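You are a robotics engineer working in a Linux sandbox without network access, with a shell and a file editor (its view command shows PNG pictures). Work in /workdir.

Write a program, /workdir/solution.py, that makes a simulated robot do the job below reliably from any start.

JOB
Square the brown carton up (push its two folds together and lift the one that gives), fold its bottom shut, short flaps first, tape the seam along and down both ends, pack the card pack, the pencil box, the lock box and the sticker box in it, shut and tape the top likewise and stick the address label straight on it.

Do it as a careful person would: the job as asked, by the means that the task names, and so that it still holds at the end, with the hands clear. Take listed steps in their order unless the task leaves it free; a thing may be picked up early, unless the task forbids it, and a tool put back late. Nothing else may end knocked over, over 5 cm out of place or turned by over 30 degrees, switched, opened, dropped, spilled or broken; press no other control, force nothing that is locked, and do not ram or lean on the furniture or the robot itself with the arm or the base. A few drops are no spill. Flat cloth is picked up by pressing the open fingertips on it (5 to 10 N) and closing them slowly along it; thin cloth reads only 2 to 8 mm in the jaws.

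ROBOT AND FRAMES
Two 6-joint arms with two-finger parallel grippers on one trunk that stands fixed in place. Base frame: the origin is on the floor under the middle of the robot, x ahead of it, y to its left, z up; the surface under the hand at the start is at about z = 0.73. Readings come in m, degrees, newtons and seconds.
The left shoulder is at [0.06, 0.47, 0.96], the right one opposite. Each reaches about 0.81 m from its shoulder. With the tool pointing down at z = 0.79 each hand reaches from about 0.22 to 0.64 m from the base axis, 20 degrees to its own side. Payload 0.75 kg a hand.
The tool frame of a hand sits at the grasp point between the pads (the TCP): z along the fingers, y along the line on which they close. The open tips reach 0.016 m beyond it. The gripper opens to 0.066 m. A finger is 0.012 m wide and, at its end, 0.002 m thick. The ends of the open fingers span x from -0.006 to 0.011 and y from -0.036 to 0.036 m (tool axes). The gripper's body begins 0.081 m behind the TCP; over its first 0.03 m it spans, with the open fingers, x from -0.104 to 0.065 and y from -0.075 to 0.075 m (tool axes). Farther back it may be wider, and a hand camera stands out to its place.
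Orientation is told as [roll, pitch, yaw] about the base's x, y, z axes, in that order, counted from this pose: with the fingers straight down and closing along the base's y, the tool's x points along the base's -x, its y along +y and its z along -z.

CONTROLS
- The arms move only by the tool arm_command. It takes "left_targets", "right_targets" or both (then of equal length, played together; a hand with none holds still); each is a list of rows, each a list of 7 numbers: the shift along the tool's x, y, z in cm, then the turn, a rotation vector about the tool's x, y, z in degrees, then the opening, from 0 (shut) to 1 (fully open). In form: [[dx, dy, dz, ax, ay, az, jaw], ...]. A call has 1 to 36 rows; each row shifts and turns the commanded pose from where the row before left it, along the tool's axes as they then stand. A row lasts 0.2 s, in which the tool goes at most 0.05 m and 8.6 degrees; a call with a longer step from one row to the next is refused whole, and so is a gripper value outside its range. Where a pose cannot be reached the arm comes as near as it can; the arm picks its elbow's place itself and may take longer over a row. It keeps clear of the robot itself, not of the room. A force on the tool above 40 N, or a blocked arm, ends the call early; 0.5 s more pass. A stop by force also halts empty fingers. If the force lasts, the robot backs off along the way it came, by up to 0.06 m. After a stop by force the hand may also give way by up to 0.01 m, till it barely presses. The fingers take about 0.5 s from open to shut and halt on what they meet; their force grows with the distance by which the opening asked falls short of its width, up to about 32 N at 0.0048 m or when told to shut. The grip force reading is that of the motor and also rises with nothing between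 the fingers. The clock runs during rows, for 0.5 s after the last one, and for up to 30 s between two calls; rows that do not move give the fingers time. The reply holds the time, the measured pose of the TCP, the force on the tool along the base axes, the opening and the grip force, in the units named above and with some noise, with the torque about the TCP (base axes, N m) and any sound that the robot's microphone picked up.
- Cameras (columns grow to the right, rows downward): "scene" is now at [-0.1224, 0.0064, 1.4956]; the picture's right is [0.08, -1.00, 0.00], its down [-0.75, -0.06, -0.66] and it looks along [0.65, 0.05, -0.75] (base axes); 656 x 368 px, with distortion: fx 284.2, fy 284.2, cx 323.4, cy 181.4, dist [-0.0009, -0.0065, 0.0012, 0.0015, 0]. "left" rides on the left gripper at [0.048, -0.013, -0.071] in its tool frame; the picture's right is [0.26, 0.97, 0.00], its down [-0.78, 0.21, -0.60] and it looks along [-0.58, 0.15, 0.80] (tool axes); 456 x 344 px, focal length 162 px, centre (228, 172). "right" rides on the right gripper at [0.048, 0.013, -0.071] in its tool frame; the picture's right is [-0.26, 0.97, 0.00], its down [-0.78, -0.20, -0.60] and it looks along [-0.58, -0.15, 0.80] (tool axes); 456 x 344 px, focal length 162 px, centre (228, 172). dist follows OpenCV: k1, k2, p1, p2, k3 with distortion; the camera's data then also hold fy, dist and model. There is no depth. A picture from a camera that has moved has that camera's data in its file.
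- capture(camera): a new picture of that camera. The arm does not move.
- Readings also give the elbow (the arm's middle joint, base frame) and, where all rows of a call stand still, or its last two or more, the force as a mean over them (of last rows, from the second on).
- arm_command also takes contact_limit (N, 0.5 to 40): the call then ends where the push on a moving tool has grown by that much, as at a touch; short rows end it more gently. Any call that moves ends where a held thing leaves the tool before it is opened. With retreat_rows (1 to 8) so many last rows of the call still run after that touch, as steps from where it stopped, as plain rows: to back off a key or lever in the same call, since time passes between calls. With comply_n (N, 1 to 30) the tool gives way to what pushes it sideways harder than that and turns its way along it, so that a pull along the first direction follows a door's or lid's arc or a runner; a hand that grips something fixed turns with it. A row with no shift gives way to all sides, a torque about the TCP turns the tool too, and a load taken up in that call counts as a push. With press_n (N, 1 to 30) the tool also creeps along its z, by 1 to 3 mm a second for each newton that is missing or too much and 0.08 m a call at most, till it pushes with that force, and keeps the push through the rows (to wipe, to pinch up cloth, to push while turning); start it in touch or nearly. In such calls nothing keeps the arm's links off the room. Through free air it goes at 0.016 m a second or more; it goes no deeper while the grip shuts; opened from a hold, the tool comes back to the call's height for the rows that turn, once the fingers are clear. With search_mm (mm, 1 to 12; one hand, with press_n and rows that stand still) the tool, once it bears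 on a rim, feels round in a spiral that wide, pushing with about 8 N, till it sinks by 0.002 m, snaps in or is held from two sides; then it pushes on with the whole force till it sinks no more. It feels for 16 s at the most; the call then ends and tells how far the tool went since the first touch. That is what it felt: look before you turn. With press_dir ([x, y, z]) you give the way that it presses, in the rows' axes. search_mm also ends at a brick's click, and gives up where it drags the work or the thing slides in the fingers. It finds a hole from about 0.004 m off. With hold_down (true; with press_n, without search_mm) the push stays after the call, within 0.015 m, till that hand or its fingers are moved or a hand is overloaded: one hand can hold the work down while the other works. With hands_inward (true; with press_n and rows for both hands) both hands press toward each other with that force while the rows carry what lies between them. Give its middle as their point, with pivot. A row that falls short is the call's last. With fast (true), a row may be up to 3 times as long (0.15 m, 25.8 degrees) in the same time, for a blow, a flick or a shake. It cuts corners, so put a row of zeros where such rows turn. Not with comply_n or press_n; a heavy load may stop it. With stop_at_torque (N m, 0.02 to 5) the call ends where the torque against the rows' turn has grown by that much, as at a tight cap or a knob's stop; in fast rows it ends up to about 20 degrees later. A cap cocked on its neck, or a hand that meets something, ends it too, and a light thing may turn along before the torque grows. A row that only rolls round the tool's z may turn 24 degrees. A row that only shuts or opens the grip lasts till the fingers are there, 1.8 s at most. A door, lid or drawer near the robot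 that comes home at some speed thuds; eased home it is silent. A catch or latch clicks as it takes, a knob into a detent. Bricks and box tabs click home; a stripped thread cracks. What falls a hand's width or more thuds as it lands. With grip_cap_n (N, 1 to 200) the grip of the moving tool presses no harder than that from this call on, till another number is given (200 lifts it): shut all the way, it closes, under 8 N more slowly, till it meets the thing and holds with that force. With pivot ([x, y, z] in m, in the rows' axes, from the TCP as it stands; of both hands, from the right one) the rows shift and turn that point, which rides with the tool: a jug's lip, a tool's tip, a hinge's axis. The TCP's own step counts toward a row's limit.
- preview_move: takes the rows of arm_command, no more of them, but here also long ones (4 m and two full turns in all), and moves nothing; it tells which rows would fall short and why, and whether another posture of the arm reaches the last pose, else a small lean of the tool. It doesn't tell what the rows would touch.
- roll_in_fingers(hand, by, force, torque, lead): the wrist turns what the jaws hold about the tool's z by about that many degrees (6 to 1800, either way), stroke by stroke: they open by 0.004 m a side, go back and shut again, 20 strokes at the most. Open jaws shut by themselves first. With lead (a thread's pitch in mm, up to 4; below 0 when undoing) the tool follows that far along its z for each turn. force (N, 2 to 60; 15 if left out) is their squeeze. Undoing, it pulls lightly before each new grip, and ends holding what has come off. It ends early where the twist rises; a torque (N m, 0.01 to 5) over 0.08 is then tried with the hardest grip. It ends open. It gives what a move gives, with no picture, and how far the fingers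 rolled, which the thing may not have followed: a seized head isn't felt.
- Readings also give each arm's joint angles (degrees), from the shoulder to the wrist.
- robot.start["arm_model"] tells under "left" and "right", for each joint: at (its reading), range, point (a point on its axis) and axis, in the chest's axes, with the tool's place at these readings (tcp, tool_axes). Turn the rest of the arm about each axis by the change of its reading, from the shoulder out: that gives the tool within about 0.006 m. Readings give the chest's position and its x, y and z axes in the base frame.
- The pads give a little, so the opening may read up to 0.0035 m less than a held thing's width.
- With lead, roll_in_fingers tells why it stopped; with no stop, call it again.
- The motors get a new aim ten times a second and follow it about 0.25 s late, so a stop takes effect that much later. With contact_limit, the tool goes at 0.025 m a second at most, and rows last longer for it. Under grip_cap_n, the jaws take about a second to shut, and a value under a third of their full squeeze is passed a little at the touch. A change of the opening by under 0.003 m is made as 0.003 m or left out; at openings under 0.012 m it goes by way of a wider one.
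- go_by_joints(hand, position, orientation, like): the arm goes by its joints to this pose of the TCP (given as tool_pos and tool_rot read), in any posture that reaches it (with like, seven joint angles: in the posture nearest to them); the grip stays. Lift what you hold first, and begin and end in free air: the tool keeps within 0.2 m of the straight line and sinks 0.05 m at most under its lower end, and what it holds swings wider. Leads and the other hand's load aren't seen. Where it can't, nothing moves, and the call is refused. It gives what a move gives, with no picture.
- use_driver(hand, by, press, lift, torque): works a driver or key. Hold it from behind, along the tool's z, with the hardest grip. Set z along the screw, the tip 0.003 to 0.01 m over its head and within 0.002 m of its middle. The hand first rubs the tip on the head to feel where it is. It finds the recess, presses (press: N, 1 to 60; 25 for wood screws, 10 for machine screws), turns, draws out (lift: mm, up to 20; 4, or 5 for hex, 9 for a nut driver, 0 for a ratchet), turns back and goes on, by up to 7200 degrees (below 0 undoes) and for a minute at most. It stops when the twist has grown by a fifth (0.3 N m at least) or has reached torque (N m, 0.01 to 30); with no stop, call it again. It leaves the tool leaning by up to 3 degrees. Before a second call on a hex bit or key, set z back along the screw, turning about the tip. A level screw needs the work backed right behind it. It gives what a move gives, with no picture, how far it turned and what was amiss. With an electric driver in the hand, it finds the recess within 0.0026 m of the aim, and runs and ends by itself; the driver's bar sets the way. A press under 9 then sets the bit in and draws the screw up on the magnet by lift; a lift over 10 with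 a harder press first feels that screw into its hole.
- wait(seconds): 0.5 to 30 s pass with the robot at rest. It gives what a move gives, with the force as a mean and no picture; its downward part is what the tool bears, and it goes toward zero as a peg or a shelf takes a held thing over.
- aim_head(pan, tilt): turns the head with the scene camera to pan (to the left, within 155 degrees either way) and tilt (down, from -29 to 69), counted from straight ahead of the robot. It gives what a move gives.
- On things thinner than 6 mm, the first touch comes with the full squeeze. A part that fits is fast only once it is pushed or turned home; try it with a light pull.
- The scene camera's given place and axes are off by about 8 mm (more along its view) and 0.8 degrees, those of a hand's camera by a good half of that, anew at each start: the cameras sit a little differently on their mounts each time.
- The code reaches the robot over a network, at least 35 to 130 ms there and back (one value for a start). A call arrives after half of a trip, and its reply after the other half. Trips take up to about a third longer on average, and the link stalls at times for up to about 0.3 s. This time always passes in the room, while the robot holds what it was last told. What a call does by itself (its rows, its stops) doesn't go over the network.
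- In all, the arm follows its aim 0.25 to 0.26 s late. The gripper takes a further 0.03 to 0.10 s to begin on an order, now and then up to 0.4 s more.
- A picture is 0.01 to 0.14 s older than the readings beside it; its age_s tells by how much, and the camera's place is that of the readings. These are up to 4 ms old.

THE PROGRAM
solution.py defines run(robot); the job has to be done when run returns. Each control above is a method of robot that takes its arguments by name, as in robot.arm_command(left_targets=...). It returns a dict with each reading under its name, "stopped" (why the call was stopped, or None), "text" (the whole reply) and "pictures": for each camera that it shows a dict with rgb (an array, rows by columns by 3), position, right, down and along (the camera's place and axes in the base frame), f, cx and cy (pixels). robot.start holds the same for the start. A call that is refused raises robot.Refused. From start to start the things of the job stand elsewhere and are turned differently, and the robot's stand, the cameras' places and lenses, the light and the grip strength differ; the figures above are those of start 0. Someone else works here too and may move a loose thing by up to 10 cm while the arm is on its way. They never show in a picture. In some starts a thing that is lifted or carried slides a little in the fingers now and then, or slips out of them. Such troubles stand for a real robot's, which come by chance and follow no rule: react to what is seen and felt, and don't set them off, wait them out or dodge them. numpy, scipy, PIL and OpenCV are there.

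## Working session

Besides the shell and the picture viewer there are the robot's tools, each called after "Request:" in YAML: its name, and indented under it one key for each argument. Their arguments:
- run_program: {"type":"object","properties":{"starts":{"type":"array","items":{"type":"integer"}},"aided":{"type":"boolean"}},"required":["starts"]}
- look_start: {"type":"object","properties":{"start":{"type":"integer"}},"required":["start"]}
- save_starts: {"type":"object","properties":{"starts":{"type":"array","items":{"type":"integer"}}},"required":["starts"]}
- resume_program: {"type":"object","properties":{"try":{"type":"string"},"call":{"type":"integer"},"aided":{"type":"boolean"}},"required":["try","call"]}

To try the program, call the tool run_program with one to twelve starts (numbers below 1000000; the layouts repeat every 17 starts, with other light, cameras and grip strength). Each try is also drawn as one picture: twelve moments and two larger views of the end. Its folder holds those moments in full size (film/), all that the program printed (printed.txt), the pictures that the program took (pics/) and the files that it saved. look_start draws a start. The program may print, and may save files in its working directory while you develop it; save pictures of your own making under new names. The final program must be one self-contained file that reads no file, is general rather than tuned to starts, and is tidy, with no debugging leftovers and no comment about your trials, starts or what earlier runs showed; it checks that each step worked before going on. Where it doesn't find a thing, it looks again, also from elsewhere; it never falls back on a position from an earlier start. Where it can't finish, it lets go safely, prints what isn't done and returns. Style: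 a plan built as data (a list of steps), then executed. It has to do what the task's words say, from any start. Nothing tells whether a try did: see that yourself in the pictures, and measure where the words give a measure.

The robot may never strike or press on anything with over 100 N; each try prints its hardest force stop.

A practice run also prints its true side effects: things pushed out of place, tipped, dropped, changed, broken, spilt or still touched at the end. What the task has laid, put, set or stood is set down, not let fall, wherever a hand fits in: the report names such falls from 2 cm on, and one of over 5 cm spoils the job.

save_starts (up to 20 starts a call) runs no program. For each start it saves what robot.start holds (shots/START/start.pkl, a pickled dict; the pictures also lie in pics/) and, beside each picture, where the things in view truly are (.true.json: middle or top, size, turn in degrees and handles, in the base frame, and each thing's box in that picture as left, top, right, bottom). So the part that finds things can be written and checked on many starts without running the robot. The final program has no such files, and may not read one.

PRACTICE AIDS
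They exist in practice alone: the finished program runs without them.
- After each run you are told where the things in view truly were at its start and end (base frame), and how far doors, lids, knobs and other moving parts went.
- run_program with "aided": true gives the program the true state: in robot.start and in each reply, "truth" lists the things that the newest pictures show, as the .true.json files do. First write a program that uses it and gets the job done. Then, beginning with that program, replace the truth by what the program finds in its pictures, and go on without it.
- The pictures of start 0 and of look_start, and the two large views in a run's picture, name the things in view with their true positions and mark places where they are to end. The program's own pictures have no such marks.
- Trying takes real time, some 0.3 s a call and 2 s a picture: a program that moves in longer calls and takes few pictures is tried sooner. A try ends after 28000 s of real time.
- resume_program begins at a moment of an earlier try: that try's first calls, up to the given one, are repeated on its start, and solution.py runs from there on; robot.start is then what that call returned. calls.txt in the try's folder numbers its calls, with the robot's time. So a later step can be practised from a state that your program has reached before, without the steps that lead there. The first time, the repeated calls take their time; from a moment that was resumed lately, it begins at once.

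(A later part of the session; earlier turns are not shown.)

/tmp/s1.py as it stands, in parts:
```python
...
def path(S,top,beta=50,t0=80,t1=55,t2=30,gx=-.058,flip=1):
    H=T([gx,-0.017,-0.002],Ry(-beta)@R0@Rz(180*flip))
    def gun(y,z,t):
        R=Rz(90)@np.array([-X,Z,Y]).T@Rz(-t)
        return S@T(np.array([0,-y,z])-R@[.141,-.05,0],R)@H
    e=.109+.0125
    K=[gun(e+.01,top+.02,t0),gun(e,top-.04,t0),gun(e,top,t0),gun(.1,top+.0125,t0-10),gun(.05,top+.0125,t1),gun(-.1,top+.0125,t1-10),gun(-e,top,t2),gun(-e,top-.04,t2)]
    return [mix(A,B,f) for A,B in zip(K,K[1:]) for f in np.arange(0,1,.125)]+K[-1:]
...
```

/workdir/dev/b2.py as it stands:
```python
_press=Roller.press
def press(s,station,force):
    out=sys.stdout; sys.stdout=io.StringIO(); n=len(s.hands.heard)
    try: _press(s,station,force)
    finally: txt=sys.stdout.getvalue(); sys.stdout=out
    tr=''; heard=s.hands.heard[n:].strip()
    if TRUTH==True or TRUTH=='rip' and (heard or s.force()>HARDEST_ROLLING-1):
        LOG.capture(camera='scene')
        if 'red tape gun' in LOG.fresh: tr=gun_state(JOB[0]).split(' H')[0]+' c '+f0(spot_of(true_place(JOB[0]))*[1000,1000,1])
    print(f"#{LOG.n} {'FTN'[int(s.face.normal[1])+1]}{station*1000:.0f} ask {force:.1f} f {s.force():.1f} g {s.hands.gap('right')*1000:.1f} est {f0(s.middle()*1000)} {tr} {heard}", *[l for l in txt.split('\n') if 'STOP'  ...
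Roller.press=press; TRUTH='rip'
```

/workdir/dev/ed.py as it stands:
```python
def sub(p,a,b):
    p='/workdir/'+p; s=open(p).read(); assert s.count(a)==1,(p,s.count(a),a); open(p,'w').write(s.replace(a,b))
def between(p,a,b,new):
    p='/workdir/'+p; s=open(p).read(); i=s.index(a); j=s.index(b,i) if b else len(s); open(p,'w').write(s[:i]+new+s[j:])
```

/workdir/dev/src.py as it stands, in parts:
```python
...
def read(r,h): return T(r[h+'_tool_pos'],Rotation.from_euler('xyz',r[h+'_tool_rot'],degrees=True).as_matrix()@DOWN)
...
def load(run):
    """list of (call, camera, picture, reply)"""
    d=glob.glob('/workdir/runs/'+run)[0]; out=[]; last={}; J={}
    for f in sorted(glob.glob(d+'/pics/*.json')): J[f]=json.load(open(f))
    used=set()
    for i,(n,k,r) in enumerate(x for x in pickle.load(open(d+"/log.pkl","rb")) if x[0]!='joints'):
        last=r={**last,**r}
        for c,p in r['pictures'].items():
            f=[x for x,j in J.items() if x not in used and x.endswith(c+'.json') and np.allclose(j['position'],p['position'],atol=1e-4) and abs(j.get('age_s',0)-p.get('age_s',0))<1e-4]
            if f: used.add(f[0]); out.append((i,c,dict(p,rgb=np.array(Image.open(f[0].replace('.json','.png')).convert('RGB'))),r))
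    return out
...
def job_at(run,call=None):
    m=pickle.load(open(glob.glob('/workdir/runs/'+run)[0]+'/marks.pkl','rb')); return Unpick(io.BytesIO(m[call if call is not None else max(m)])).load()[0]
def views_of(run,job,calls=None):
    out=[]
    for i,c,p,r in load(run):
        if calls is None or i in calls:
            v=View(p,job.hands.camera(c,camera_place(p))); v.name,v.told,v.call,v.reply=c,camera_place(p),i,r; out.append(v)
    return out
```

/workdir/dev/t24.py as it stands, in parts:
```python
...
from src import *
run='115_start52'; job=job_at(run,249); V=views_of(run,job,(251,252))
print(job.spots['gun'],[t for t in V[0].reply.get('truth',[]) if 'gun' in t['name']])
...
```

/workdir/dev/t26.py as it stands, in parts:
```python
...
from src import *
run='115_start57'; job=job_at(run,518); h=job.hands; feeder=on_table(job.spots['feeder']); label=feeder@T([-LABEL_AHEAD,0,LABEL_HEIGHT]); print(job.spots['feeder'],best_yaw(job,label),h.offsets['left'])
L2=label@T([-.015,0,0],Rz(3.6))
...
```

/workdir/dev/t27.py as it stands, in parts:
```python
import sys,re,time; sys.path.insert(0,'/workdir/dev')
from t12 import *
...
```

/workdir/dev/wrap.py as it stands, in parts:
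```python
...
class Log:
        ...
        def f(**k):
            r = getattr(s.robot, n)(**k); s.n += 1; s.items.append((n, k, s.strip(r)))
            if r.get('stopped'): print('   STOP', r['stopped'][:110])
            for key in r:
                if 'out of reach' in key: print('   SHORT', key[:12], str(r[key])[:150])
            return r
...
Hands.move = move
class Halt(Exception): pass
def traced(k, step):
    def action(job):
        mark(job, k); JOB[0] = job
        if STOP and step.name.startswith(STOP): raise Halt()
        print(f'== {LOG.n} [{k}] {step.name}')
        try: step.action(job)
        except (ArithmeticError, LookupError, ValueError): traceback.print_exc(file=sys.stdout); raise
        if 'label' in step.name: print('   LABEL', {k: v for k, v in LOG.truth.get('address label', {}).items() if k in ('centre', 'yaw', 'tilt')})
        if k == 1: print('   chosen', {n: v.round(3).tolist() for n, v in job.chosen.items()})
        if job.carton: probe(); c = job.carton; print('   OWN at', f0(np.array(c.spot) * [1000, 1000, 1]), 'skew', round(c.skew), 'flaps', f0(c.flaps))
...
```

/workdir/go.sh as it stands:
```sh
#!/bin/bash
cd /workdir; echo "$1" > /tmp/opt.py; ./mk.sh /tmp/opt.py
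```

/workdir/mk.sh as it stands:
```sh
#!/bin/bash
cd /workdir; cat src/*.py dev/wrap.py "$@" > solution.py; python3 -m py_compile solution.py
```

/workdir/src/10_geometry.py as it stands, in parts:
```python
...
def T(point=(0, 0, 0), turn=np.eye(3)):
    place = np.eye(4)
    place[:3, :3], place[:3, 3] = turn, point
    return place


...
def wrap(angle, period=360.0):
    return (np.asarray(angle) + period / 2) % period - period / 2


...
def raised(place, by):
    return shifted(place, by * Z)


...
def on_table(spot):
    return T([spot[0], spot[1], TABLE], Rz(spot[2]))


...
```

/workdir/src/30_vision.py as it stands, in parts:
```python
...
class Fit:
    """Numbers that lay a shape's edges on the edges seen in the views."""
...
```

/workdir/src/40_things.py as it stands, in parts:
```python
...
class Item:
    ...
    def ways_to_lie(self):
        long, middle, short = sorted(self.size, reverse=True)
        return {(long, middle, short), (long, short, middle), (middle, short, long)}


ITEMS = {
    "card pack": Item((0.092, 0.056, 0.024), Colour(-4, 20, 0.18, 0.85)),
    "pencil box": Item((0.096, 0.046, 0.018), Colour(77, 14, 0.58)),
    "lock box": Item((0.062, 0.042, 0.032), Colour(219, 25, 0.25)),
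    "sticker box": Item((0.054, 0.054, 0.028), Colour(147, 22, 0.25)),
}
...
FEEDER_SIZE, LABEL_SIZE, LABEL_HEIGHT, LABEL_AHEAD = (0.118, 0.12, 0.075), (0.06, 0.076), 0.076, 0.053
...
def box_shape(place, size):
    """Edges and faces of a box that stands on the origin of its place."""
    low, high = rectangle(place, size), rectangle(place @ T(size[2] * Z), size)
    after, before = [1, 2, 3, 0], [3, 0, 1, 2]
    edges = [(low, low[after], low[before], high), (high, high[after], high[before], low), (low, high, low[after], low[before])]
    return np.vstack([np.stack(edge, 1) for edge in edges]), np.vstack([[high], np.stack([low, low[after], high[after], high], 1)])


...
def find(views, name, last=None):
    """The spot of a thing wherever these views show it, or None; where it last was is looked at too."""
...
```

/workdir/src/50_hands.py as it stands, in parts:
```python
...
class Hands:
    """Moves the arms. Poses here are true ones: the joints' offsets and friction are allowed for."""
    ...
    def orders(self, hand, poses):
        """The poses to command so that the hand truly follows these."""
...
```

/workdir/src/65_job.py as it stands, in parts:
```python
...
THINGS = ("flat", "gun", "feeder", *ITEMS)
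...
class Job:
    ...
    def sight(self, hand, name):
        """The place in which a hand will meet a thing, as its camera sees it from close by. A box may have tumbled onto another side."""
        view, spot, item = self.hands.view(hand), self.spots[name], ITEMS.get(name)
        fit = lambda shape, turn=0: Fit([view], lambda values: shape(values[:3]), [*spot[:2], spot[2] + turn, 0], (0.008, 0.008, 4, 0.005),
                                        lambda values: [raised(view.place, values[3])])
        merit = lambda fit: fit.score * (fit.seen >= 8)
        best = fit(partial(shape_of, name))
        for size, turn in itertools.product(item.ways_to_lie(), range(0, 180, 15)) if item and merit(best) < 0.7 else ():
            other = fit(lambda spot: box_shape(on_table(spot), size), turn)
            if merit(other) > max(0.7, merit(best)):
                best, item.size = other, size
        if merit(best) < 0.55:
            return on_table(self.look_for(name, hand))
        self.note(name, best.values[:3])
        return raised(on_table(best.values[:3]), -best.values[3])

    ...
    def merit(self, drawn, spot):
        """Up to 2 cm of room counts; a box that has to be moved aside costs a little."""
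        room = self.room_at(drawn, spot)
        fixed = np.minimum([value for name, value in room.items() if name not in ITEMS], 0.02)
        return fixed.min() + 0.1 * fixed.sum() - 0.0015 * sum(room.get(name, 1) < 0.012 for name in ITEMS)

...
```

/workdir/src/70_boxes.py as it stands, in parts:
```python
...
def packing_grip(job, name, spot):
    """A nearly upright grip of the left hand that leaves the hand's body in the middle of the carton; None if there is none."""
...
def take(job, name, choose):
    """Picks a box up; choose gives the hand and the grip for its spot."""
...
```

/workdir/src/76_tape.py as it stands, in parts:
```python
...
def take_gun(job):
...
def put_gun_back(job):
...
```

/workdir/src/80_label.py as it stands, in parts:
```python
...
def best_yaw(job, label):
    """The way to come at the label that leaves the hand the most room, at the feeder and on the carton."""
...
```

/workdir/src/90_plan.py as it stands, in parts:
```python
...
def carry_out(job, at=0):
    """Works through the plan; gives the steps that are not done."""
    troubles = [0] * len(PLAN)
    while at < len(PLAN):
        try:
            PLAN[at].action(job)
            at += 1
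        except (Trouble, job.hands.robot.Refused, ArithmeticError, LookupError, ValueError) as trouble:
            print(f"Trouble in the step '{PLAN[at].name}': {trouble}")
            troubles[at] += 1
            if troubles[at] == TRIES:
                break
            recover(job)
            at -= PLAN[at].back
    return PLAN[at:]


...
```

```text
truly, at the start (base frame, m): brown carton middle [0.326, -0.064, 0.732], turned -88.0 degrees; card pack middle [0.43, 0.313, 0.742], turned 121.0 degrees; brown carton inside top [0.286, -0.066, 0.808], turned -88.0 degrees; pencil box middle [0.443, 0.17, 0.739], turned 156.0 degrees; lock box middle [0.32, 0.303, 0.746], turned -75.0 degrees; sticker box middle [0.286, 0.12, 0.744], turned -159.0 degrees; address label middle [0.551, 0.196, 0.806], turned -93.0 degrees; brown carton left bottom flap middle [0.245, -0.037, 0.738], turned to 0.0 degrees (shut 90.0, open 0.0); brown carton left wall middle [0.325, -0.034, 0.738], turned to 2.0 degrees (shut 90.0, open 0.0); brown carton front bottom flap middle [0.242, -0.068, 0.732], turned to 0.0 degrees (shut 90.0, open 0.0); label feeder middle [0.604, 0.193, 0.767], turned -93.0 degrees; brown carton back bottom flap middle [0.248, -0.217, 0.741], turned to 0.0 degrees (shut 90.0, open 0.0); brown carton left top flap middle [0.404, -0.031, 0.738], turned to 0.0 degrees (shut 90.0, open 0.0); brown carton back wall middle [0.331, -0.214, 0.741], turned to 178.0 degrees (shut 90.0, open 0.0); brown carton front top flap middle [0.41, -0.061, 0.732], turned to 0.0 degrees (shut 90.0, open 0.0); brown carton back top flap middle [0.415, -0.211, 0.741], turned to 0.0 degrees (shut 90.0, open 0.0)
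truly, at the end (base frame, m): card pack middle [0.43, 0.313, 0.742], turned 121.0 degrees; brown carton inside top [0.286, -0.066, 0.808], turned -88.0 degrees; pencil box middle [0.443, 0.17, 0.739], turned 156.0 degrees; lock box middle [0.32, 0.303, 0.746], turned -75.0 degrees; sticker box middle [0.286, 0.12, 0.744], turned -159.0 degrees; address label middle [0.551, 0.196, 0.806], turned -93.0 degrees; red tape gun middle [0.44, -0.377, 0.759], turned 9.0 degrees; brown carton back top flap middle [0.415, -0.211, 0.741], turned to 0.0 degrees (shut 90.0, open 0.0); brown carton back wall middle [0.331, -0.214, 0.741], turned to 178.0 degrees (shut 90.0, open 0.0); brown carton left wall middle [0.325, -0.034, 0.738], turned to 2.0 degrees (shut 90.0, open 0.0); brown carton left bottom flap middle [0.245, -0.037, 0.738], turned to 0.0 degrees (shut 90.0, open 0.0); brown carton front top flap middle [0.41, -0.061, 0.732], turned to 0.0 degrees (shut 90.0, open 0.0); brown carton back bottom flap middle [0.248, -0.217, 0.741], turned to 0.0 degrees (shut 90.0, open 0.0); brown carton left top flap middle [0.404, -0.031, 0.738], turned to 0.0 degrees (shut 90.0, open 0.0); brown carton front bottom flap middle [0.242, -0.068, 0.732], turned to 0.0 degrees (shut 90.0, open 0.0); carton leaflet middle [0.762, -0.12, 0.863], turned -91.0 degrees
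truly, parts that move: brown carton left bottom flap turns from 90 (shut) to 0 (open) degrees: 0 at the start, 0 to 0 on the way, 0 at the end; brown carton left wall turns from 90 (shut) to 0 (open) degrees: 2 at the start, 2 to 2 on the way, 2 at the end; brown carton front bottom flap turns from 90 (shut) to 0 (open) degrees: 0 at the start, 0 to 0 on the way, 0 at the end; brown carton back bottom flap turns from 90 (shut) to 0 (open) degrees: 0 at the start, 0 to 0 on the way, 0 at the end; brown carton left top flap turns from 90 (shut) to 0 (open) degrees: 0 at the start, 0 to 0 on the way, 0 at the end; brown carton back wall turns from 90 (shut) to 0 (open) degrees: 178 at the start, 178 to 178 on the way, 178 at the end; brown carton front top flap turns from 90 (shut) to 0 (open) degrees: 0 at the start, 0 to 0 on the way, 0 at the end; brown carton back top flap turns from 90 (shut) to 0 (open) degrees: 0 at the start, 0 to 0 on the way, 0 at the end

start 63: the program ran to its end; ended at 45 s after 25 calls; force stops 0; side effects: none; picture: runs/120_start63/film.png
truly, at the start (base frame, m): brown carton middle [0.387, -0.075, 0.732], turned -90.0 degrees; card pack middle [0.282, 0.125, 0.742], turned -87.0 degrees; brown carton inside top [0.347, -0.075, 0.808], turned -90.0 degrees; pencil box middle [0.469, 0.301, 0.739], turned 163.0 degrees; lock box middle [0.365, 0.3, 0.746], turned 152.0 degrees; sticker box middle [0.468, 0.176, 0.744], turned 128.0 degrees; address label middle [0.53, 0.16, 0.806], turned -90.0 degrees; label feeder middle [0.583, 0.16, 0.767], turned -90.0 degrees; brown carton left bottom flap middle [0.307, -0.045, 0.738], turned to 0.0 degrees (shut 90.0, open 0.0); brown carton front bottom flap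 middle [0.303, -0.075, 0.732], turned to 0.0 degrees (shut 90.0, open 0.0); brown carton left wall middle [0.387, -0.045, 0.738], turned to 2.0 degrees (shut 90.0, open 0.0); brown carton left top flap middle [0.467, -0.045, 0.738], turned to 0.0 degrees (shut 90.0, open 0.0); brown carton back bottom flap middle [0.303, -0.225, 0.741], turned to 0.0 degrees (shut 90.0, open 0.0); brown carton back wall middle [0.387, -0.225, 0.741], turned to 178.0 degrees (shut 90.0, open 0.0); brown carton front top flap middle [0.471, -0.075, 0.732], turned to 0.0 degrees (shut 90.0, open 0.0); brown carton back top flap middle [0.471, -0.225, 0.741], turned to 0.0 degrees (shut 90.0, open 0.0)
truly, at the end (base frame, m): card pack middle [0.282, 0.125, 0.742], turned -87.0 degrees; brown carton inside top [0.347, -0.075, 0.808], turned -90.0 degrees; pencil box middle [0.469, 0.301, 0.739], turned 163.0 degrees; lock box middle [0.365, 0.3, 0.746], turned 152.0 degrees; sticker box middle [0.468, 0.176, 0.744], turned 128.0 degrees; brown carton back top flap middle [0.471, -0.225, 0.741], turned to 0.0 degrees (shut 90.0, open 0.0); brown carton back wall middle [0.387, -0.225, 0.741], turned to 178.0 degrees (shut 90.0, open 0.0); brown carton back bottom flap middle [0.303, -0.225, 0.741], turned to 0.0 degrees (shut 90.0, open 0.0); red tape gun middle [0.406, -0.476, 0.759], turned 10.0 degrees; brown carton front top flap middle [0.471, -0.075, 0.732], turned to 0.0 degrees (shut 90.0, open 0.0); brown carton left bottom flap middle [0.307, -0.045, 0.738], turned to 0.0 degrees (shut 90.0, open 0.0); brown carton left top flap middle [0.467, -0.045, 0.738], turned to 0.0 degrees (shut 90.0, open 0.0); brown carton left wall middle [0.387, -0.045, 0.738], turned to 2.0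 degrees (shut 90.0, open 0.0); brown carton front bottom flap middle [0.303, -0.075, 0.732], turned to 0.0 degrees (shut 90.0, open 0.0); carton leaflet middle [0.756, -0.19, 0.863], turned -90.0 degrees; label feeder middle [0.583, 0.16, 0.767], turned -90.0 degrees
truly, parts that move: brown carton left bottom flap turns from 90 (shut) to 0 (open) degrees: 0 at the start, 0 to 0 on the way, 0 at the end; brown carton front bottom flap turns from 90 (shut) to 0 (open) degrees: 0 at the start, 0 to 0 on the way, 0 at the end; brown carton left wall turns from 90 (shut) to 0 (open) degrees: 2 at the start, 2 to 2 on the way, 2 at the end; brown carton left top flap turns from 90 (shut) to 0 (open) degrees: 0 at the start, 0 to 0 on the way, 0 at the end; brown carton back bottom flap turns from 90 (shut) to 0 (open) degrees: 0 at the start, 0 to 0 on the way, 0 at the end; brown carton back wall turns from 90 (shut) to 0 (open) degrees: 178 at the start, 178 to 178 on the way, 178 at the end; brown carton front top flap turns from 90 (shut) to 0 (open) degrees: 0 at the start, 0 to 0 on the way, 0 at the end; brown carton back top flap turns from 90 (shut) to 0 (open) degrees: 0 at the start, 0 to 0 on the way, 0 at the end

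start 65: the program ran to its end; ended at 44 s after 25 calls; force stops 0; side effects: none; picture: runs/120_start65/film.png
truly, at the start (base frame, m): card pack middle [0.382, 0.125, 0.742], turned -87.0 degrees; brown carton inside top [0.447, -0.075, 0.808], turned -90.0 degrees; pencil box middle [0.55, 0.074, 0.739], turned -6.0 degrees; lock box middle [0.482, 0.229, 0.746], turned 33.0 degrees; sticker box middle [0.477, 0.318, 0.744], turned -27.0 degrees; address label middle [0.63, 0.16, 0.806], turned -90.0 degrees; brown carton back bottom flap middle [0.403, -0.225, 0.741], turned to 0.0 degrees (shut 90.0, open 0.0); brown carton front bottom flap middle [0.403, -0.075, 0.732], turned to 0.0 degrees (shut 90.0, open 0.0); brown carton left bottom flap middle [0.407, -0.045, 0.738], turned to 0.0 degrees (shut 90.0, open 0.0); brown carton back wall middle [0.487, -0.225, 0.741], turned to 178.0 degrees (shut 90.0, open 0.0); brown carton left wall middle [0.487, -0.045, 0.738], turned to 2.0 degrees (shut 90.0, open 0.0); brown carton back top flap middle [0.571, -0.225, 0.741], turned to 0.0 degrees (shut 90.0, open 0.0); brown carton left top flap middle [0.567, -0.045, 0.738], turned to 0.0 degrees (shut 90.0, open 0.0); brown carton front top flap middle [0.571, -0.075, 0.732], turned to 0.0 degrees (shut 90.0, open 0.0)
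truly, at the end (base frame, m): card pack middle [0.382, 0.125, 0.742], turned -87.0 degrees; brown carton inside top [0.447, -0.075, 0.808], turned -90.0 degrees; pencil box middle [0.55, 0.074, 0.739], turned -6.0 degrees; lock box middle [0.482, 0.229, 0.746], turned 33.0 degrees; sticker box middle [0.477, 0.318, 0.744], turned -27.0 degrees; address label middle [0.63, 0.16, 0.806], turned -90.0 degrees; brown carton back wall middle [0.487, -0.225, 0.741], turned to 178.0 degrees (shut 90.0, open 0.0); brown carton back bottom flap middle [0.403, -0.225, 0.741], turned to 0.0 degrees (shut 90.0, open 0.0); brown carton back top flap middle [0.571, -0.225, 0.741], turned to 0.0 degrees (shut 90.0, open 0.0); red tape gun middle [0.506, -0.476, 0.759], turned 10.0 degrees; brown carton front bottom flap middle [0.403, -0.075, 0.732], turned to 0.0 degrees (shut 90.0, open 0.0); brown carton front top flap middle [0.571, -0.075, 0.732], turned to 0.0 degrees (shut 90.0, open 0.0); brown carton left wall middle [0.487, -0.045, 0.738], turned to 2.0 degrees (shut 90.0, open 0.0); brown carton left bottom flap middle [0.407, -0.045, 0.738], turned to 0.0 degrees (shut 90.0, open 0.0); brown carton left top flap middle [0.567, -0.045, 0.738], turned to 0.0 degrees (shut 90.0, open 0.0); carton leaflet middle [0.856, -0.19, 0.863], turned -90.0 degrees
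truly, parts that move: brown carton back bottom flap turns from 90 (shut) to 0 (open) degrees: 0 at the start, 0 to 0 on the way, 0 at the end; brown carton front bottom flap turns from 90 (shut) to 0 (open) degrees: 0 at the start, 0 to 0 on the way, 0 at the end; brown carton left bottom flap turns from 90 (shut) to 0 (open) degrees: 0 at the start, 0 to 0 on the way, 0 at the end; brown carton back wall turns from 90 (shut) to 0 (open) degrees: 178 at the start, 178 to 178 on the way, 178 at the end; brown carton left wall turns from 90 (shut) to 0 (open) degrees: 2 at the start, 2 to 2 on the way, 2 at the end; brown carton back top flap turns from 90 (shut) to 0 (open) degrees: 0 at the start, 0 to 0 on the way, 0 at the end; brown carton left top flap turns from 90 (shut) to 0 (open) degrees: 0 at the start, 0 to 0 on the way, 0 at the end; brown carton front top flap turns from 90 (shut) to 0 (open) degrees: 0 at the start, 0 to 0 on the way, 0 at the end
```

```bash
cd /workdir && tail -12 runs/120_start52/log.txt | cut -c1-200
```

```text
    try: step.action(job)
         ~~~~~~~~~~~^^^^^
  File "solution.py", line 1478, in survey
    spots = {name: spot for name in THINGS for spot in [find(views[:1], name)] if spot is not None}
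                                                        ~~~~^^^^^^^^^^^^^^^^^
  File "solution.py", line 694, in find
    spot = find_item(views, name)
  File "solution.py", line 674, in find_item
    size, colour = ITEMS[name]
    ^^^^^^^^^^^^
TypeError: cannot unpack non-iterable Item object
real 33
```

```bash
cd /workdir && python3 - <<'EOF'
exec(open('/workdir/dev/ed.py').read())
sub('src/40_things.py','    size, colour = ITEMS[name]\n','    size, colour = ITEMS[name].size, ITEMS[name].colour\n')
EOF
grep -n "ITEMS\b" src/*.py | grep -v "\.size\|\.colour\|in ITEMS" ; cat > dev/t28.py <<'EOF'
import sys,re,time; sys.path.insert(0,'/workdir/dev')
from src import *
run='115_start55'; job=job_at(run); L=load(run); txt=open('/workdir/runs/'+run+'/log.txt').read()
V=views_of(run,job); 
print({n:find(V[:1],n) for n in THINGS})
calls=[int(m[1]) for m in re.finditer(r'#(\d+) \d+s take:travel l',txt)]
v=[v for v in V if v.name=='left' and calls[-1]<v.call<calls[-1]+4 or v.name=='left' and calls[-2]<v.call<calls[-2]+4][-1]
job.hands.view=lambda n:v; print(job.spots['lock box']); t=time.time(); print(job.sight('left','lock box'),ITEMS['lock box'],job.spots['lock box'],time.time()-t)
print([t for t in v.reply['truth'] if 'lock' in t['name']]); print(packing_grip(job,'lock box',job.spots['lock box']))
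class Stop(Exception): pass
def stop(*a,**k): raise Stop()
def fake_play(self,paths,jaws=None,**o):
    for h,p in paths.items(): self.orders(h,p); self.aim[h]=p[-1]
    return True
Hands.play=fake_play; Hands.settle=lambda *a,**k:None; Hands.anchor=lambda *a:None; Hands.gap=lambda s,h:.031
job.look_for=lambda n,*f:job.spots[n]
print(take(job,'lock box',lambda:('left',packing_grip(job,'lock box',job.spots['lock box'])))[0])
run='115_start52'; job=job_at(run,249); V=views_of(run,job,(252,)); job.hands.view=lambda n:V[0]; Hands.gap=lambda s,h:.022
take_gun(job); print(job.gun_home); put_gun_back(job); print(job.spots['gun'])
run='115_start57'; job=job_at(run,518); print(best_yaw(job,on_table(job.spots['feeder'])@T([-LABEL_AHEAD,0,LABEL_HEIGHT])))
EOF
python3 dev/t28.py
```

```text
src/40_things.py:13:ITEMS = {
src/65_job.py:3:THINGS = ("flat", "gun", "feeder", *ITEMS)
src/65_job.py:53:        view, spot, item = self.hands.view(hand), self.spots[name], ITEMS.get(name)
{'flat': array([ 0.393, -0.128, -0.464]), 'gun': array([ 0.415, -0.526, 10.675]), 'feeder': array([0.598, 0.1  , 0.   ]), 'card pack': array([ 0.276,  0.136, 80.   ]), 'pencil box': array([  0.402,   0.06 , 175.   ]), 'lock box': array([ 0.328,  0.238, 60.   ]), 'sticker box': array([ 0.472,  0.254, 85.   ])}
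[ 0.401  0.222 27.585]
[[ 0.915 -0.403  0.     0.402]
 [ 0.403  0.915  0.     0.217]
 [ 0.     0.     1.     0.73 ]
 [ 0.     0.     0.     1.   ]] Item(size=(0.062, 0.042, 0.032), colour=Colour(hue=219, width=25, palest=0.25, deepest=9.0, darkest=-1.0, lightest=9.0)) [ 0.402  0.217 23.763] 1.0322608947753906
[{'name': 'lock box', 'centre': [0.394, 0.221, 0.751], 'size': [0.062, 0.042, 0.032], 'yaw': 25.0, 'tilt': 90, 'foot_top_z': [0.73, 0.772]}]
[[-0.995  0.    -0.105  0.014]
 [ 0.     1.     0.     0.   ]
 [ 0.105  0.    -0.995  0.022]
 [ 0.     0.     0.     1.   ]]Traceback (most recent call last):
  File "/workdir/dev/t28.py", line 17, in <module>
    print(take(job,'lock box',lambda:('left',packing_grip(job,'lock box',job.spots['lock box'])))[0])
          ~~~~^^^^^^^^^^^^^^^^^^^^^^^^^^^^^^^^^^^^^^^^^^^^^^^^^^^^^^^^^^^^^^^^^^^^^^^^^^^^^^^^^^^
  File "/workdir/src/70_boxes.py", line 67, in take
    raise Trouble(f"the {name} would not be gripped")
src.Trouble: the lock box would not be gripped
```

```bash
cd /workdir && cat > dev/t29.py <<'EOF'
import sys,re,time; sys.path.insert(0,'/workdir/dev')
from src import *
run='115_start55'; job=job_at(run); txt=open('/workdir/runs/'+run+'/log.txt').read()
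V=views_of(run,job)
calls=[int(m[1]) for m in re.finditer(r'#(\d+) \d+s take:travel l',txt)]
for view in [v for v in V if v.name=='left' and v.call>calls[-4]]:
  spot=job.spots['lock box']; print(view.call,view.place[:3,3])
  for size in ITEMS['lock box'].ways_to_lie():
    F=[Fit([view], lambda values: box_shape(on_table(values[:3]), size), [*spot[:2], spot[2] + turn, 0], (0.008, 0.008, 4, 0.005),lambda values: [raised(view.place, values[3])]) for turn in (0,15,165)]
    print(size,[(round(f.score,2),f.seen,f.values.round(3).tolist()) for f in F])
EOF
python3 dev/t29.py
```

```text
443 [0.389 0.202 0.885]
(0.062, 0.032, 0.042) [(0.77, 7, [0.403, 0.22, 25.658, -0.001]), (0.22, 6, [0.404, 0.221, 42.575, -0.005]), (0.73, 7, [0.403, 0.22, 203.887, -0.001])]
(0.042, 0.032, 0.062) [(0.37, 6, [0.395, 0.218, 25.23, -0.0]), (0.11, 7, [0.402, 0.221, 42.647, 0.002]), (0.29, 5, [0.402, 0.218, 192.233, 0.001])]
(0.062, 0.042, 0.032) [(0.41, 10, [0.4, 0.224, 24.934, 0.0]), (0.26, 9, [0.406, 0.226, 41.381, -0.003]), (0.25, 10, [0.4, 0.22, 194.733, -0.002])]
451 [0.395 0.202 0.886]
(0.062, 0.032, 0.042) [(0.77, 7, [0.403, 0.22, 25.046, -0.0]), (0.18, 6, [0.405, 0.221, 42.577, -0.004]), (0.74, 7, [0.403, 0.22, 203.644, -0.0])]
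(0.042, 0.032, 0.062) [(0.37, 6, [0.396, 0.218, 25.305, -0.0]), (0.27, 5, [0.404, 0.218, 39.978, -0.004]), (0.32, 6, [0.398, 0.215, 192.808, -0.0])]
(0.062, 0.042, 0.032) [(0.41, 10, [0.399, 0.224, 24.427, -0.0]), (0.23, 9, [0.406, 0.226, 42.215, -0.001]), (0.25, 10, [0.399, 0.22, 194.1, -0.001])]
```

```bash
cd /workdir && python3 - <<'EOF'
exec(open('/workdir/dev/ed.py').read())
sub('src/65_job.py','merit = lambda fit: fit.score * (fit.seen >= 8)','merit = lambda fit: fit.score * (fit.seen + 2) / max(fit.seen + 0.5, 6)')
sub('src/65_job.py','if item and merit(best) < 0.7 else','if item and merit(best) < 0.8 else')
sub('src/65_job.py','max(0.7, merit(best))','max(0.83, merit(best))')
sub('src/65_job.py','if merit(best) < 0.55:','if merit(best) < 0.65:')
sub('src/90_plan.py','except (Trouble, job.hands.robot.Refused, ArithmeticError, LookupError, ValueError) as trouble:','except Exception as trouble:')
sub('dev/wrap.py','except (ArithmeticError, LookupError, ValueError): traceback','except (ArithmeticError, LookupError, ValueError, TypeError, AttributeError, NameError): traceback')
sub('dev/wrap.py','class Halt(Exception)','class Halt(BaseException)')
EOF
python3 dev/t28.py;  ./go.sh "$(cat dev/b2.py)
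TRUTH=False"
```

```text
{'flat': array([ 0.393, -0.128, -0.464]), 'gun': array([ 0.415, -0.526, 10.675]), 'feeder': array([0.598, 0.1  , 0.   ]), 'card pack': array([ 0.276,  0.136, 80.   ]), 'pencil box': array([  0.402,   0.06 , 175.   ]), 'lock box': array([ 0.328,  0.238, 60.   ]), 'sticker box': array([ 0.472,  0.254, 85.   ])}
[ 0.401  0.222 27.585]
[[ 0.906 -0.423  0.     0.403]
 [ 0.423  0.906  0.     0.22 ]
 [ 0.     0.     1.     0.73 ]
 [ 0.     0.     0.     1.   ]] Item(size=(0.062, 0.032, 0.042), colour=Colour(hue=219, width=25, palest=0.25, deepest=9.0, darkest=-1.0, lightest=9.0)) [ 0.403  0.22  25.046] 0.6673285961151123
[{'name': 'lock box', 'centre': [0.394, 0.221, 0.751], 'size': [0.062, 0.042, 0.032], 'yaw': 25.0, 'tilt': 90, 'foot_top_z': [0.73, 0.772]}]
[[-0.995  0.    -0.105  0.014]
 [ 0.     1.     0.     0.   ]
 [ 0.105  0.    -0.995  0.022]
 [ 0.     0.     0.     1.   ]]
left
[[ 0.994  0.111  0.     0.481]
 [-0.111  0.994  0.    -0.617]
 [ 0.     0.     1.     0.723]
 [ 0.     0.     0.     1.   ]]
[ 0.481 -0.617 -6.358]
-80
```

Request:
run_program:
  starts: [52,53,54,55,57,58,59,60,61,62,63,65]
  aided: true

```text
start 52: the program ran to its end; ended at 903 s after 526 calls; force stops 0; side effects: none; picture: runs/121_start52/film.png
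truly, at the start (base frame, m): brown carton middle [0.489, -0.182, 0.732], turned -76.0 degrees; card pack middle [0.416, 0.091, 0.742], turned 20.0 degrees; brown carton inside top [0.45, -0.191, 0.808], turned -76.0 degrees; pencil box middle [0.361, 0.19, 0.739], turned -179.0 degrees; lock box middle [0.307, 0.102, 0.746], turned -22.0 degrees; sticker box middle [0.537, 0.092, 0.744], turned 92.0 degrees; address label middle [0.607, 0.06, 0.806], turned -75.0 degrees; brown carton left bottom flap middle [0.404, -0.172, 0.738], turned to 0.0 degrees (shut 90.0, open 0.0); brown carton front bottom flap middle [0.407, -0.202, 0.732], turned to 0.0 degrees (shut 90.0, open 0.0); brown carton left wall middle [0.482, -0.153, 0.738], turned to 2.0 degrees (shut 90.0, open 0.0); brown carton back bottom flap middle [0.442, -0.348, 0.741], turned to 0.0 degrees (shut 90.0, open 0.0); brown carton left top flap middle [0.559, -0.134, 0.738], turned to 0.0 degrees (shut 90.0, open 0.0); label feeder middle [0.658, 0.073, 0.767], turned -75.0 degrees; brown carton front top flap middle [0.57, -0.163, 0.732], turned to 0.0 degrees (shut 90.0, open 0.0); brown carton back wall middle [0.524, -0.328, 0.741], turned to 178.0 degrees (shut 90.0, open 0.0)
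truly, at the end (base frame, m): brown carton middle [0.41, -0.024, 0.777], turned -29.0 degrees; address label middle [0.387, -0.064, 0.825], turned -121.0 degrees; brown carton back top flap middle [0.359, -0.128, 0.823], turned to 90.2 degrees (shut 90.0, open 0.0); brown carton back wall middle [0.34, -0.161, 0.777], turned to 92.6 degrees (shut 90.0, open 0.0); brown carton right top flap middle [0.434, -0.127, 0.819], turned to 90.0 degrees (shut 90.0, open 0.0); brown carton right wall middle [0.468, -0.145, 0.777], turned to 87.4 degrees (shut 90.0, open 0.0); brown carton front top flap middle [0.391, -0.057, 0.823], turned to 90.3 degrees (shut 90.0, open 0.0); brown carton left top flap middle [0.316, -0.057, 0.819], turned to 90.0 degrees (shut 90.0, open 0.0); red tape gun middle [0.479, -0.606, 0.759], turned -6.0 degrees; brown carton left wall middle [0.282, -0.04, 0.777], turned to 87.4 degrees (shut 90.0, open 0.0)
truly, parts that move: brown carton left bottom flap turns from 90 (shut) to 0 (open) degrees: 0 at the start, -2.8 to 110.4 on the way, 89.7 at the end; brown carton front bottom flap turns from 90 (shut) to 0 (open) degrees: 0 at the start, -12.6 to 90.3 on the way, 90 at the end; brown carton left wall turns from 90 (shut) to 0 (open) degrees: 2 at the start, 2 to 135 on the way, 87.4 at the end; brown carton back bottom flap turns from 90 (shut) to 0 (open) degrees: 0 at the start, -11.1 to 90.3 on the way, 90 at the end; brown carton left top flap turns from 90 (shut) to 0 (open) degrees: 0 at the start, -1.9 to 111.1 on the way, 90 at the end; brown carton front top flap turns from 90 (shut) to 0 (open) degrees: 0 at the start, -56.4 to 90.3 on the way, 90.3 at the end; brown carton back wall turns from 90 (shut) to 0 (open) degrees: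 178 at the start, 45 to 178 on the way, 92.6 at the end; brown carton back top flap turns from 90 (shut) to 0 (open) degrees: 0 at the start, -54.1 to 90.3 on the way, 90.2 at the end

start 53: the program ran to its end; ended at 974 s after 559 calls; force stops 0; side effects: none; picture: runs/121_start53/film.png
truly, at the start (base frame, m): brown carton middle [0.331, -0.217, 0.732], turned -84.0 degrees; card pack middle [0.332, 0.184, 0.742], turned 138.0 degrees; brown carton inside top [0.292, -0.221, 0.808], turned -84.0 degrees; pencil box middle [0.416, 0.005, 0.739], turned -109.0 degrees; lock box middle [0.463, 0.171, 0.746], turned -12.0 degrees; sticker box middle [0.318, 0.035, 0.744], turned 61.0 degrees; address label middle [0.545, 0.053, 0.806], turned -96.0 degrees; brown carton left wall middle [0.328, -0.187, 0.738], turned to 2.0 degrees (shut 90.0, open 0.0); brown carton left top flap middle [0.407, -0.179, 0.738], turned to 0.0 degrees (shut 90.0, open 0.0); brown carton front top flap middle [0.414, -0.208, 0.732], turned to 0.0 degrees (shut 90.0, open 0.0); brown carton left bottom flap middle [0.248, -0.195, 0.738], turned to 0.0 degrees (shut 90.0, open 0.0); brown carton front bottom flap middle [0.248, -0.226, 0.732], turned to 0.0 degrees (shut 90.0, open 0.0); brown carton back wall middle [0.347, -0.366, 0.741], turned to 178.0 degrees (shut 90.0, open 0.0); brown carton back top flap middle [0.43, -0.357, 0.741], turned to 0.0 degrees (shut 90.0, open 0.0); brown carton back bottom flap middle [0.263, -0.375, 0.741], turned to 0.0 degrees (shut 90.0, open 0.0); label feeder middle [0.598, 0.048, 0.767], turned -96.0 degrees
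truly, at the end (base frame, m): brown carton middle [0.44, -0.055, 0.777], turned -41.0 degrees; address label middle [0.416, -0.087, 0.825], turned -131.0 degrees; brown carton back top flap middle [0.369, -0.146, 0.823], turned to 90.2 degrees (shut 90.0, open 0.0); brown carton right top flap middle [0.443, -0.161, 0.819], turned to 90.0 degrees (shut 90.0, open 0.0); brown carton back wall middle [0.344, -0.175, 0.777], turned to 92.6 degrees (shut 90.0, open 0.0); red tape gun middle [0.412, -0.556, 0.759], turned 37.0 degrees; brown carton right wall middle [0.473, -0.185, 0.777], turned to 87.4 degrees (shut 90.0, open 0.0); brown carton front top flap middle [0.415, -0.084, 0.823], turned to 90.3 degrees (shut 90.0, open 0.0); brown carton left top flap middle [0.341, -0.069, 0.819], turned to 90.0 degrees (shut 90.0, open 0.0); brown carton left wall middle [0.311, -0.045, 0.777], turned to 87.4 degrees (shut 90.0, open 0.0); carton leaflet middle [0.73, -0.377, 0.863], turned -95.0 degrees
truly, parts that move: brown carton left wall turns from 90 (shut) to 0 (open) degrees: 2 at the start, 2 to 135 on the way, 87.4 at the end; brown carton left top flap turns from 90 (shut) to 0 (open) degrees: 0 at the start, -0.8 to 111.5 on the way, 90 at the end; brown carton front top flap turns from 90 (shut) to 0 (open) degrees: 0 at the start, -59 to 90.3 on the way, 90.3 at the end; brown carton left bottom flap turns from 90 (shut) to 0 (open) degrees: 0 at the start, -3 to 109.7 on the way, 89.7 at the end; brown carton front bottom flap turns from 90 (shut) to 0 (open) degrees: 0 at the start, -12.7 to 90.3 on the way, 90 at the end; brown carton back wall turns from 90 (shut) to 0 (open) degrees: 178 at the start, 45 to 178 on the way, 92.6 at the end; brown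 carton back top flap turns from 90 (shut) to 0 (open) degrees: 0 at the start, -57.8 to 90.3 on the way, 90.2 at the end; brown carton back bottom flap turns from 90 (shut) to 0 (open) degrees: 0 at the start, -11.6 to 90.3 on the way, 90 at the end

start 54: the program ran to its end; ended at 556 s after 314 calls; force stops 0; side effects: none; picture: runs/121_start54/film.png
truly, at the start (base frame, m): brown carton middle [0.359, -0.141, 0.732], turned -107.0 degrees; card pack middle [0.226, 0.067, 0.742], turned 90.0 degrees; brown carton inside top [0.321, -0.129, 0.808], turned -107.0 degrees; pencil box middle [0.23, 0.187, 0.739], turned -130.0 degrees; lock box middle [0.367, 0.175, 0.746], turned -114.0 degrees; sticker box middle [0.324, 0.07, 0.744], turned -90.0 degrees; address label middle [0.509, 0.091, 0.806], turned -72.0 degrees; brown carton back wall middle [0.314, -0.284, 0.741], turned to 178.0 degrees (shut 90.0, open 0.0); brown carton left bottom flap middle [0.292, -0.088, 0.738], turned to 0.0 degrees (shut 90.0, open 0.0); brown carton left wall middle [0.368, -0.112, 0.738], turned to 2.0 degrees (shut 90.0, open 0.0); brown carton back top flap middle [0.394, -0.309, 0.741], turned to 0.0 degrees (shut 90.0, open 0.0); label feeder middle [0.56, 0.107, 0.767], turned -72.0 degrees; brown carton front top flap middle [0.439, -0.166, 0.732], turned to 0.0 degrees (shut 90.0, open 0.0); brown carton left top flap middle [0.445, -0.136, 0.738], turned to 0.0 degrees (shut 90.0, open 0.0); brown carton back bottom flap middle [0.234, -0.259, 0.741], turned to 0.0 degrees (shut 90.0, open 0.0); brown carton front bottom flap middle [0.279, -0.116, 0.732], turned to 0.0 degrees (shut 90.0, open 0.0)
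truly, at the end (base frame, m): brown carton middle [0.314, -0.168, 0.851], turned -38.0 degrees; card pack middle [0.405, 0.288, 0.742], turned 0.0 degrees; brown carton inside top [0.362, -0.108, 0.891], turned -38.0 degrees; pencil box middle [0.23, 0.187, 0.739], turned -130.0 degrees; lock box middle [0.367, 0.175, 0.746], turned -114.0 degrees; sticker box middle [0.299, 0.286, 0.744], turned -90.0 degrees; address label middle [0.509, 0.091, 0.806], turned -72.0 degrees; brown carton front bottom flap middle [0.338, -0.138, 0.897], turned to 89.7 degrees (shut 90.0, open 0.0); brown carton right wall middle [0.448, -0.176, 0.851], turned to 87.4 degrees (shut 90.0, open 0.0); brown carton back bottom flap middle [0.391, -0.082, 0.897], turned to 90.2 degrees (shut 90.0, open 0.0); brown carton front top flap middle [0.314, -0.169, 0.768], turned to -0.8 degrees (shut 90.0, open 0.0); brown carton right top flap middle [0.448, -0.176, 0.772], turned to 0.6 degrees (shut 90.0, open 0.0); brown carton left bottom flap middle [0.309, -0.069, 0.893], turned to 89.9 degrees (shut 90.0, open 0.0); brown carton back wall middle [0.414, -0.052, 0.851], turned to 92.6 degrees (shut 90.0, open 0.0); brown carton left wall middle [0.28, -0.044, 0.851], turned to 87.4 degrees (shut 90.0, open 0.0); red tape gun middle [0.458, -0.596, 0.759], turned -6.0 degrees
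truly, parts that move: brown carton back wall turns from 90 (shut) to 0 (open) degrees: 178 at the start, 45 to 178 on the way, 92.6 at the end; brown carton left bottom flap turns from 90 (shut) to 0 (open) degrees: 0 at the start, -2.9 to 112.5 on the way, 89.9 at the end; brown carton left wall turns from 90 (shut) to 0 (open) degrees: 2 at the start, 2 to 135 on the way, 87.4 at the end; brown carton back top flap turns from 90 (shut) to 0 (open) degrees: 0 at the start, -1 to 1.5 on the way, 0.8 at the end; brown carton front top flap turns from 90 (shut) to 0 (open) degrees: 0 at the start, -1.5 to 9 on the way, -0.8 at the end; brown carton left top flap turns from 90 (shut) to 0 (open) degrees: 0 at the start, -0.3 to 0 on the way, -0.3 at the end; brown carton back bottom flap turns from 90 (shut) to 0 (open) degrees: 0 at the start, -12.9 to 90.3 on the way, 90.2 at the end; brown carton front bottom flap turns from 90 (shut) to 0 (open) degrees: 0 at the start, -12.3 to 90.3 on the way, 89.7 at the end

start 55: the program ran to its end; ended at 975 s after 557 calls; force stops 0; side effects: none; picture: runs/121_start55/film.png
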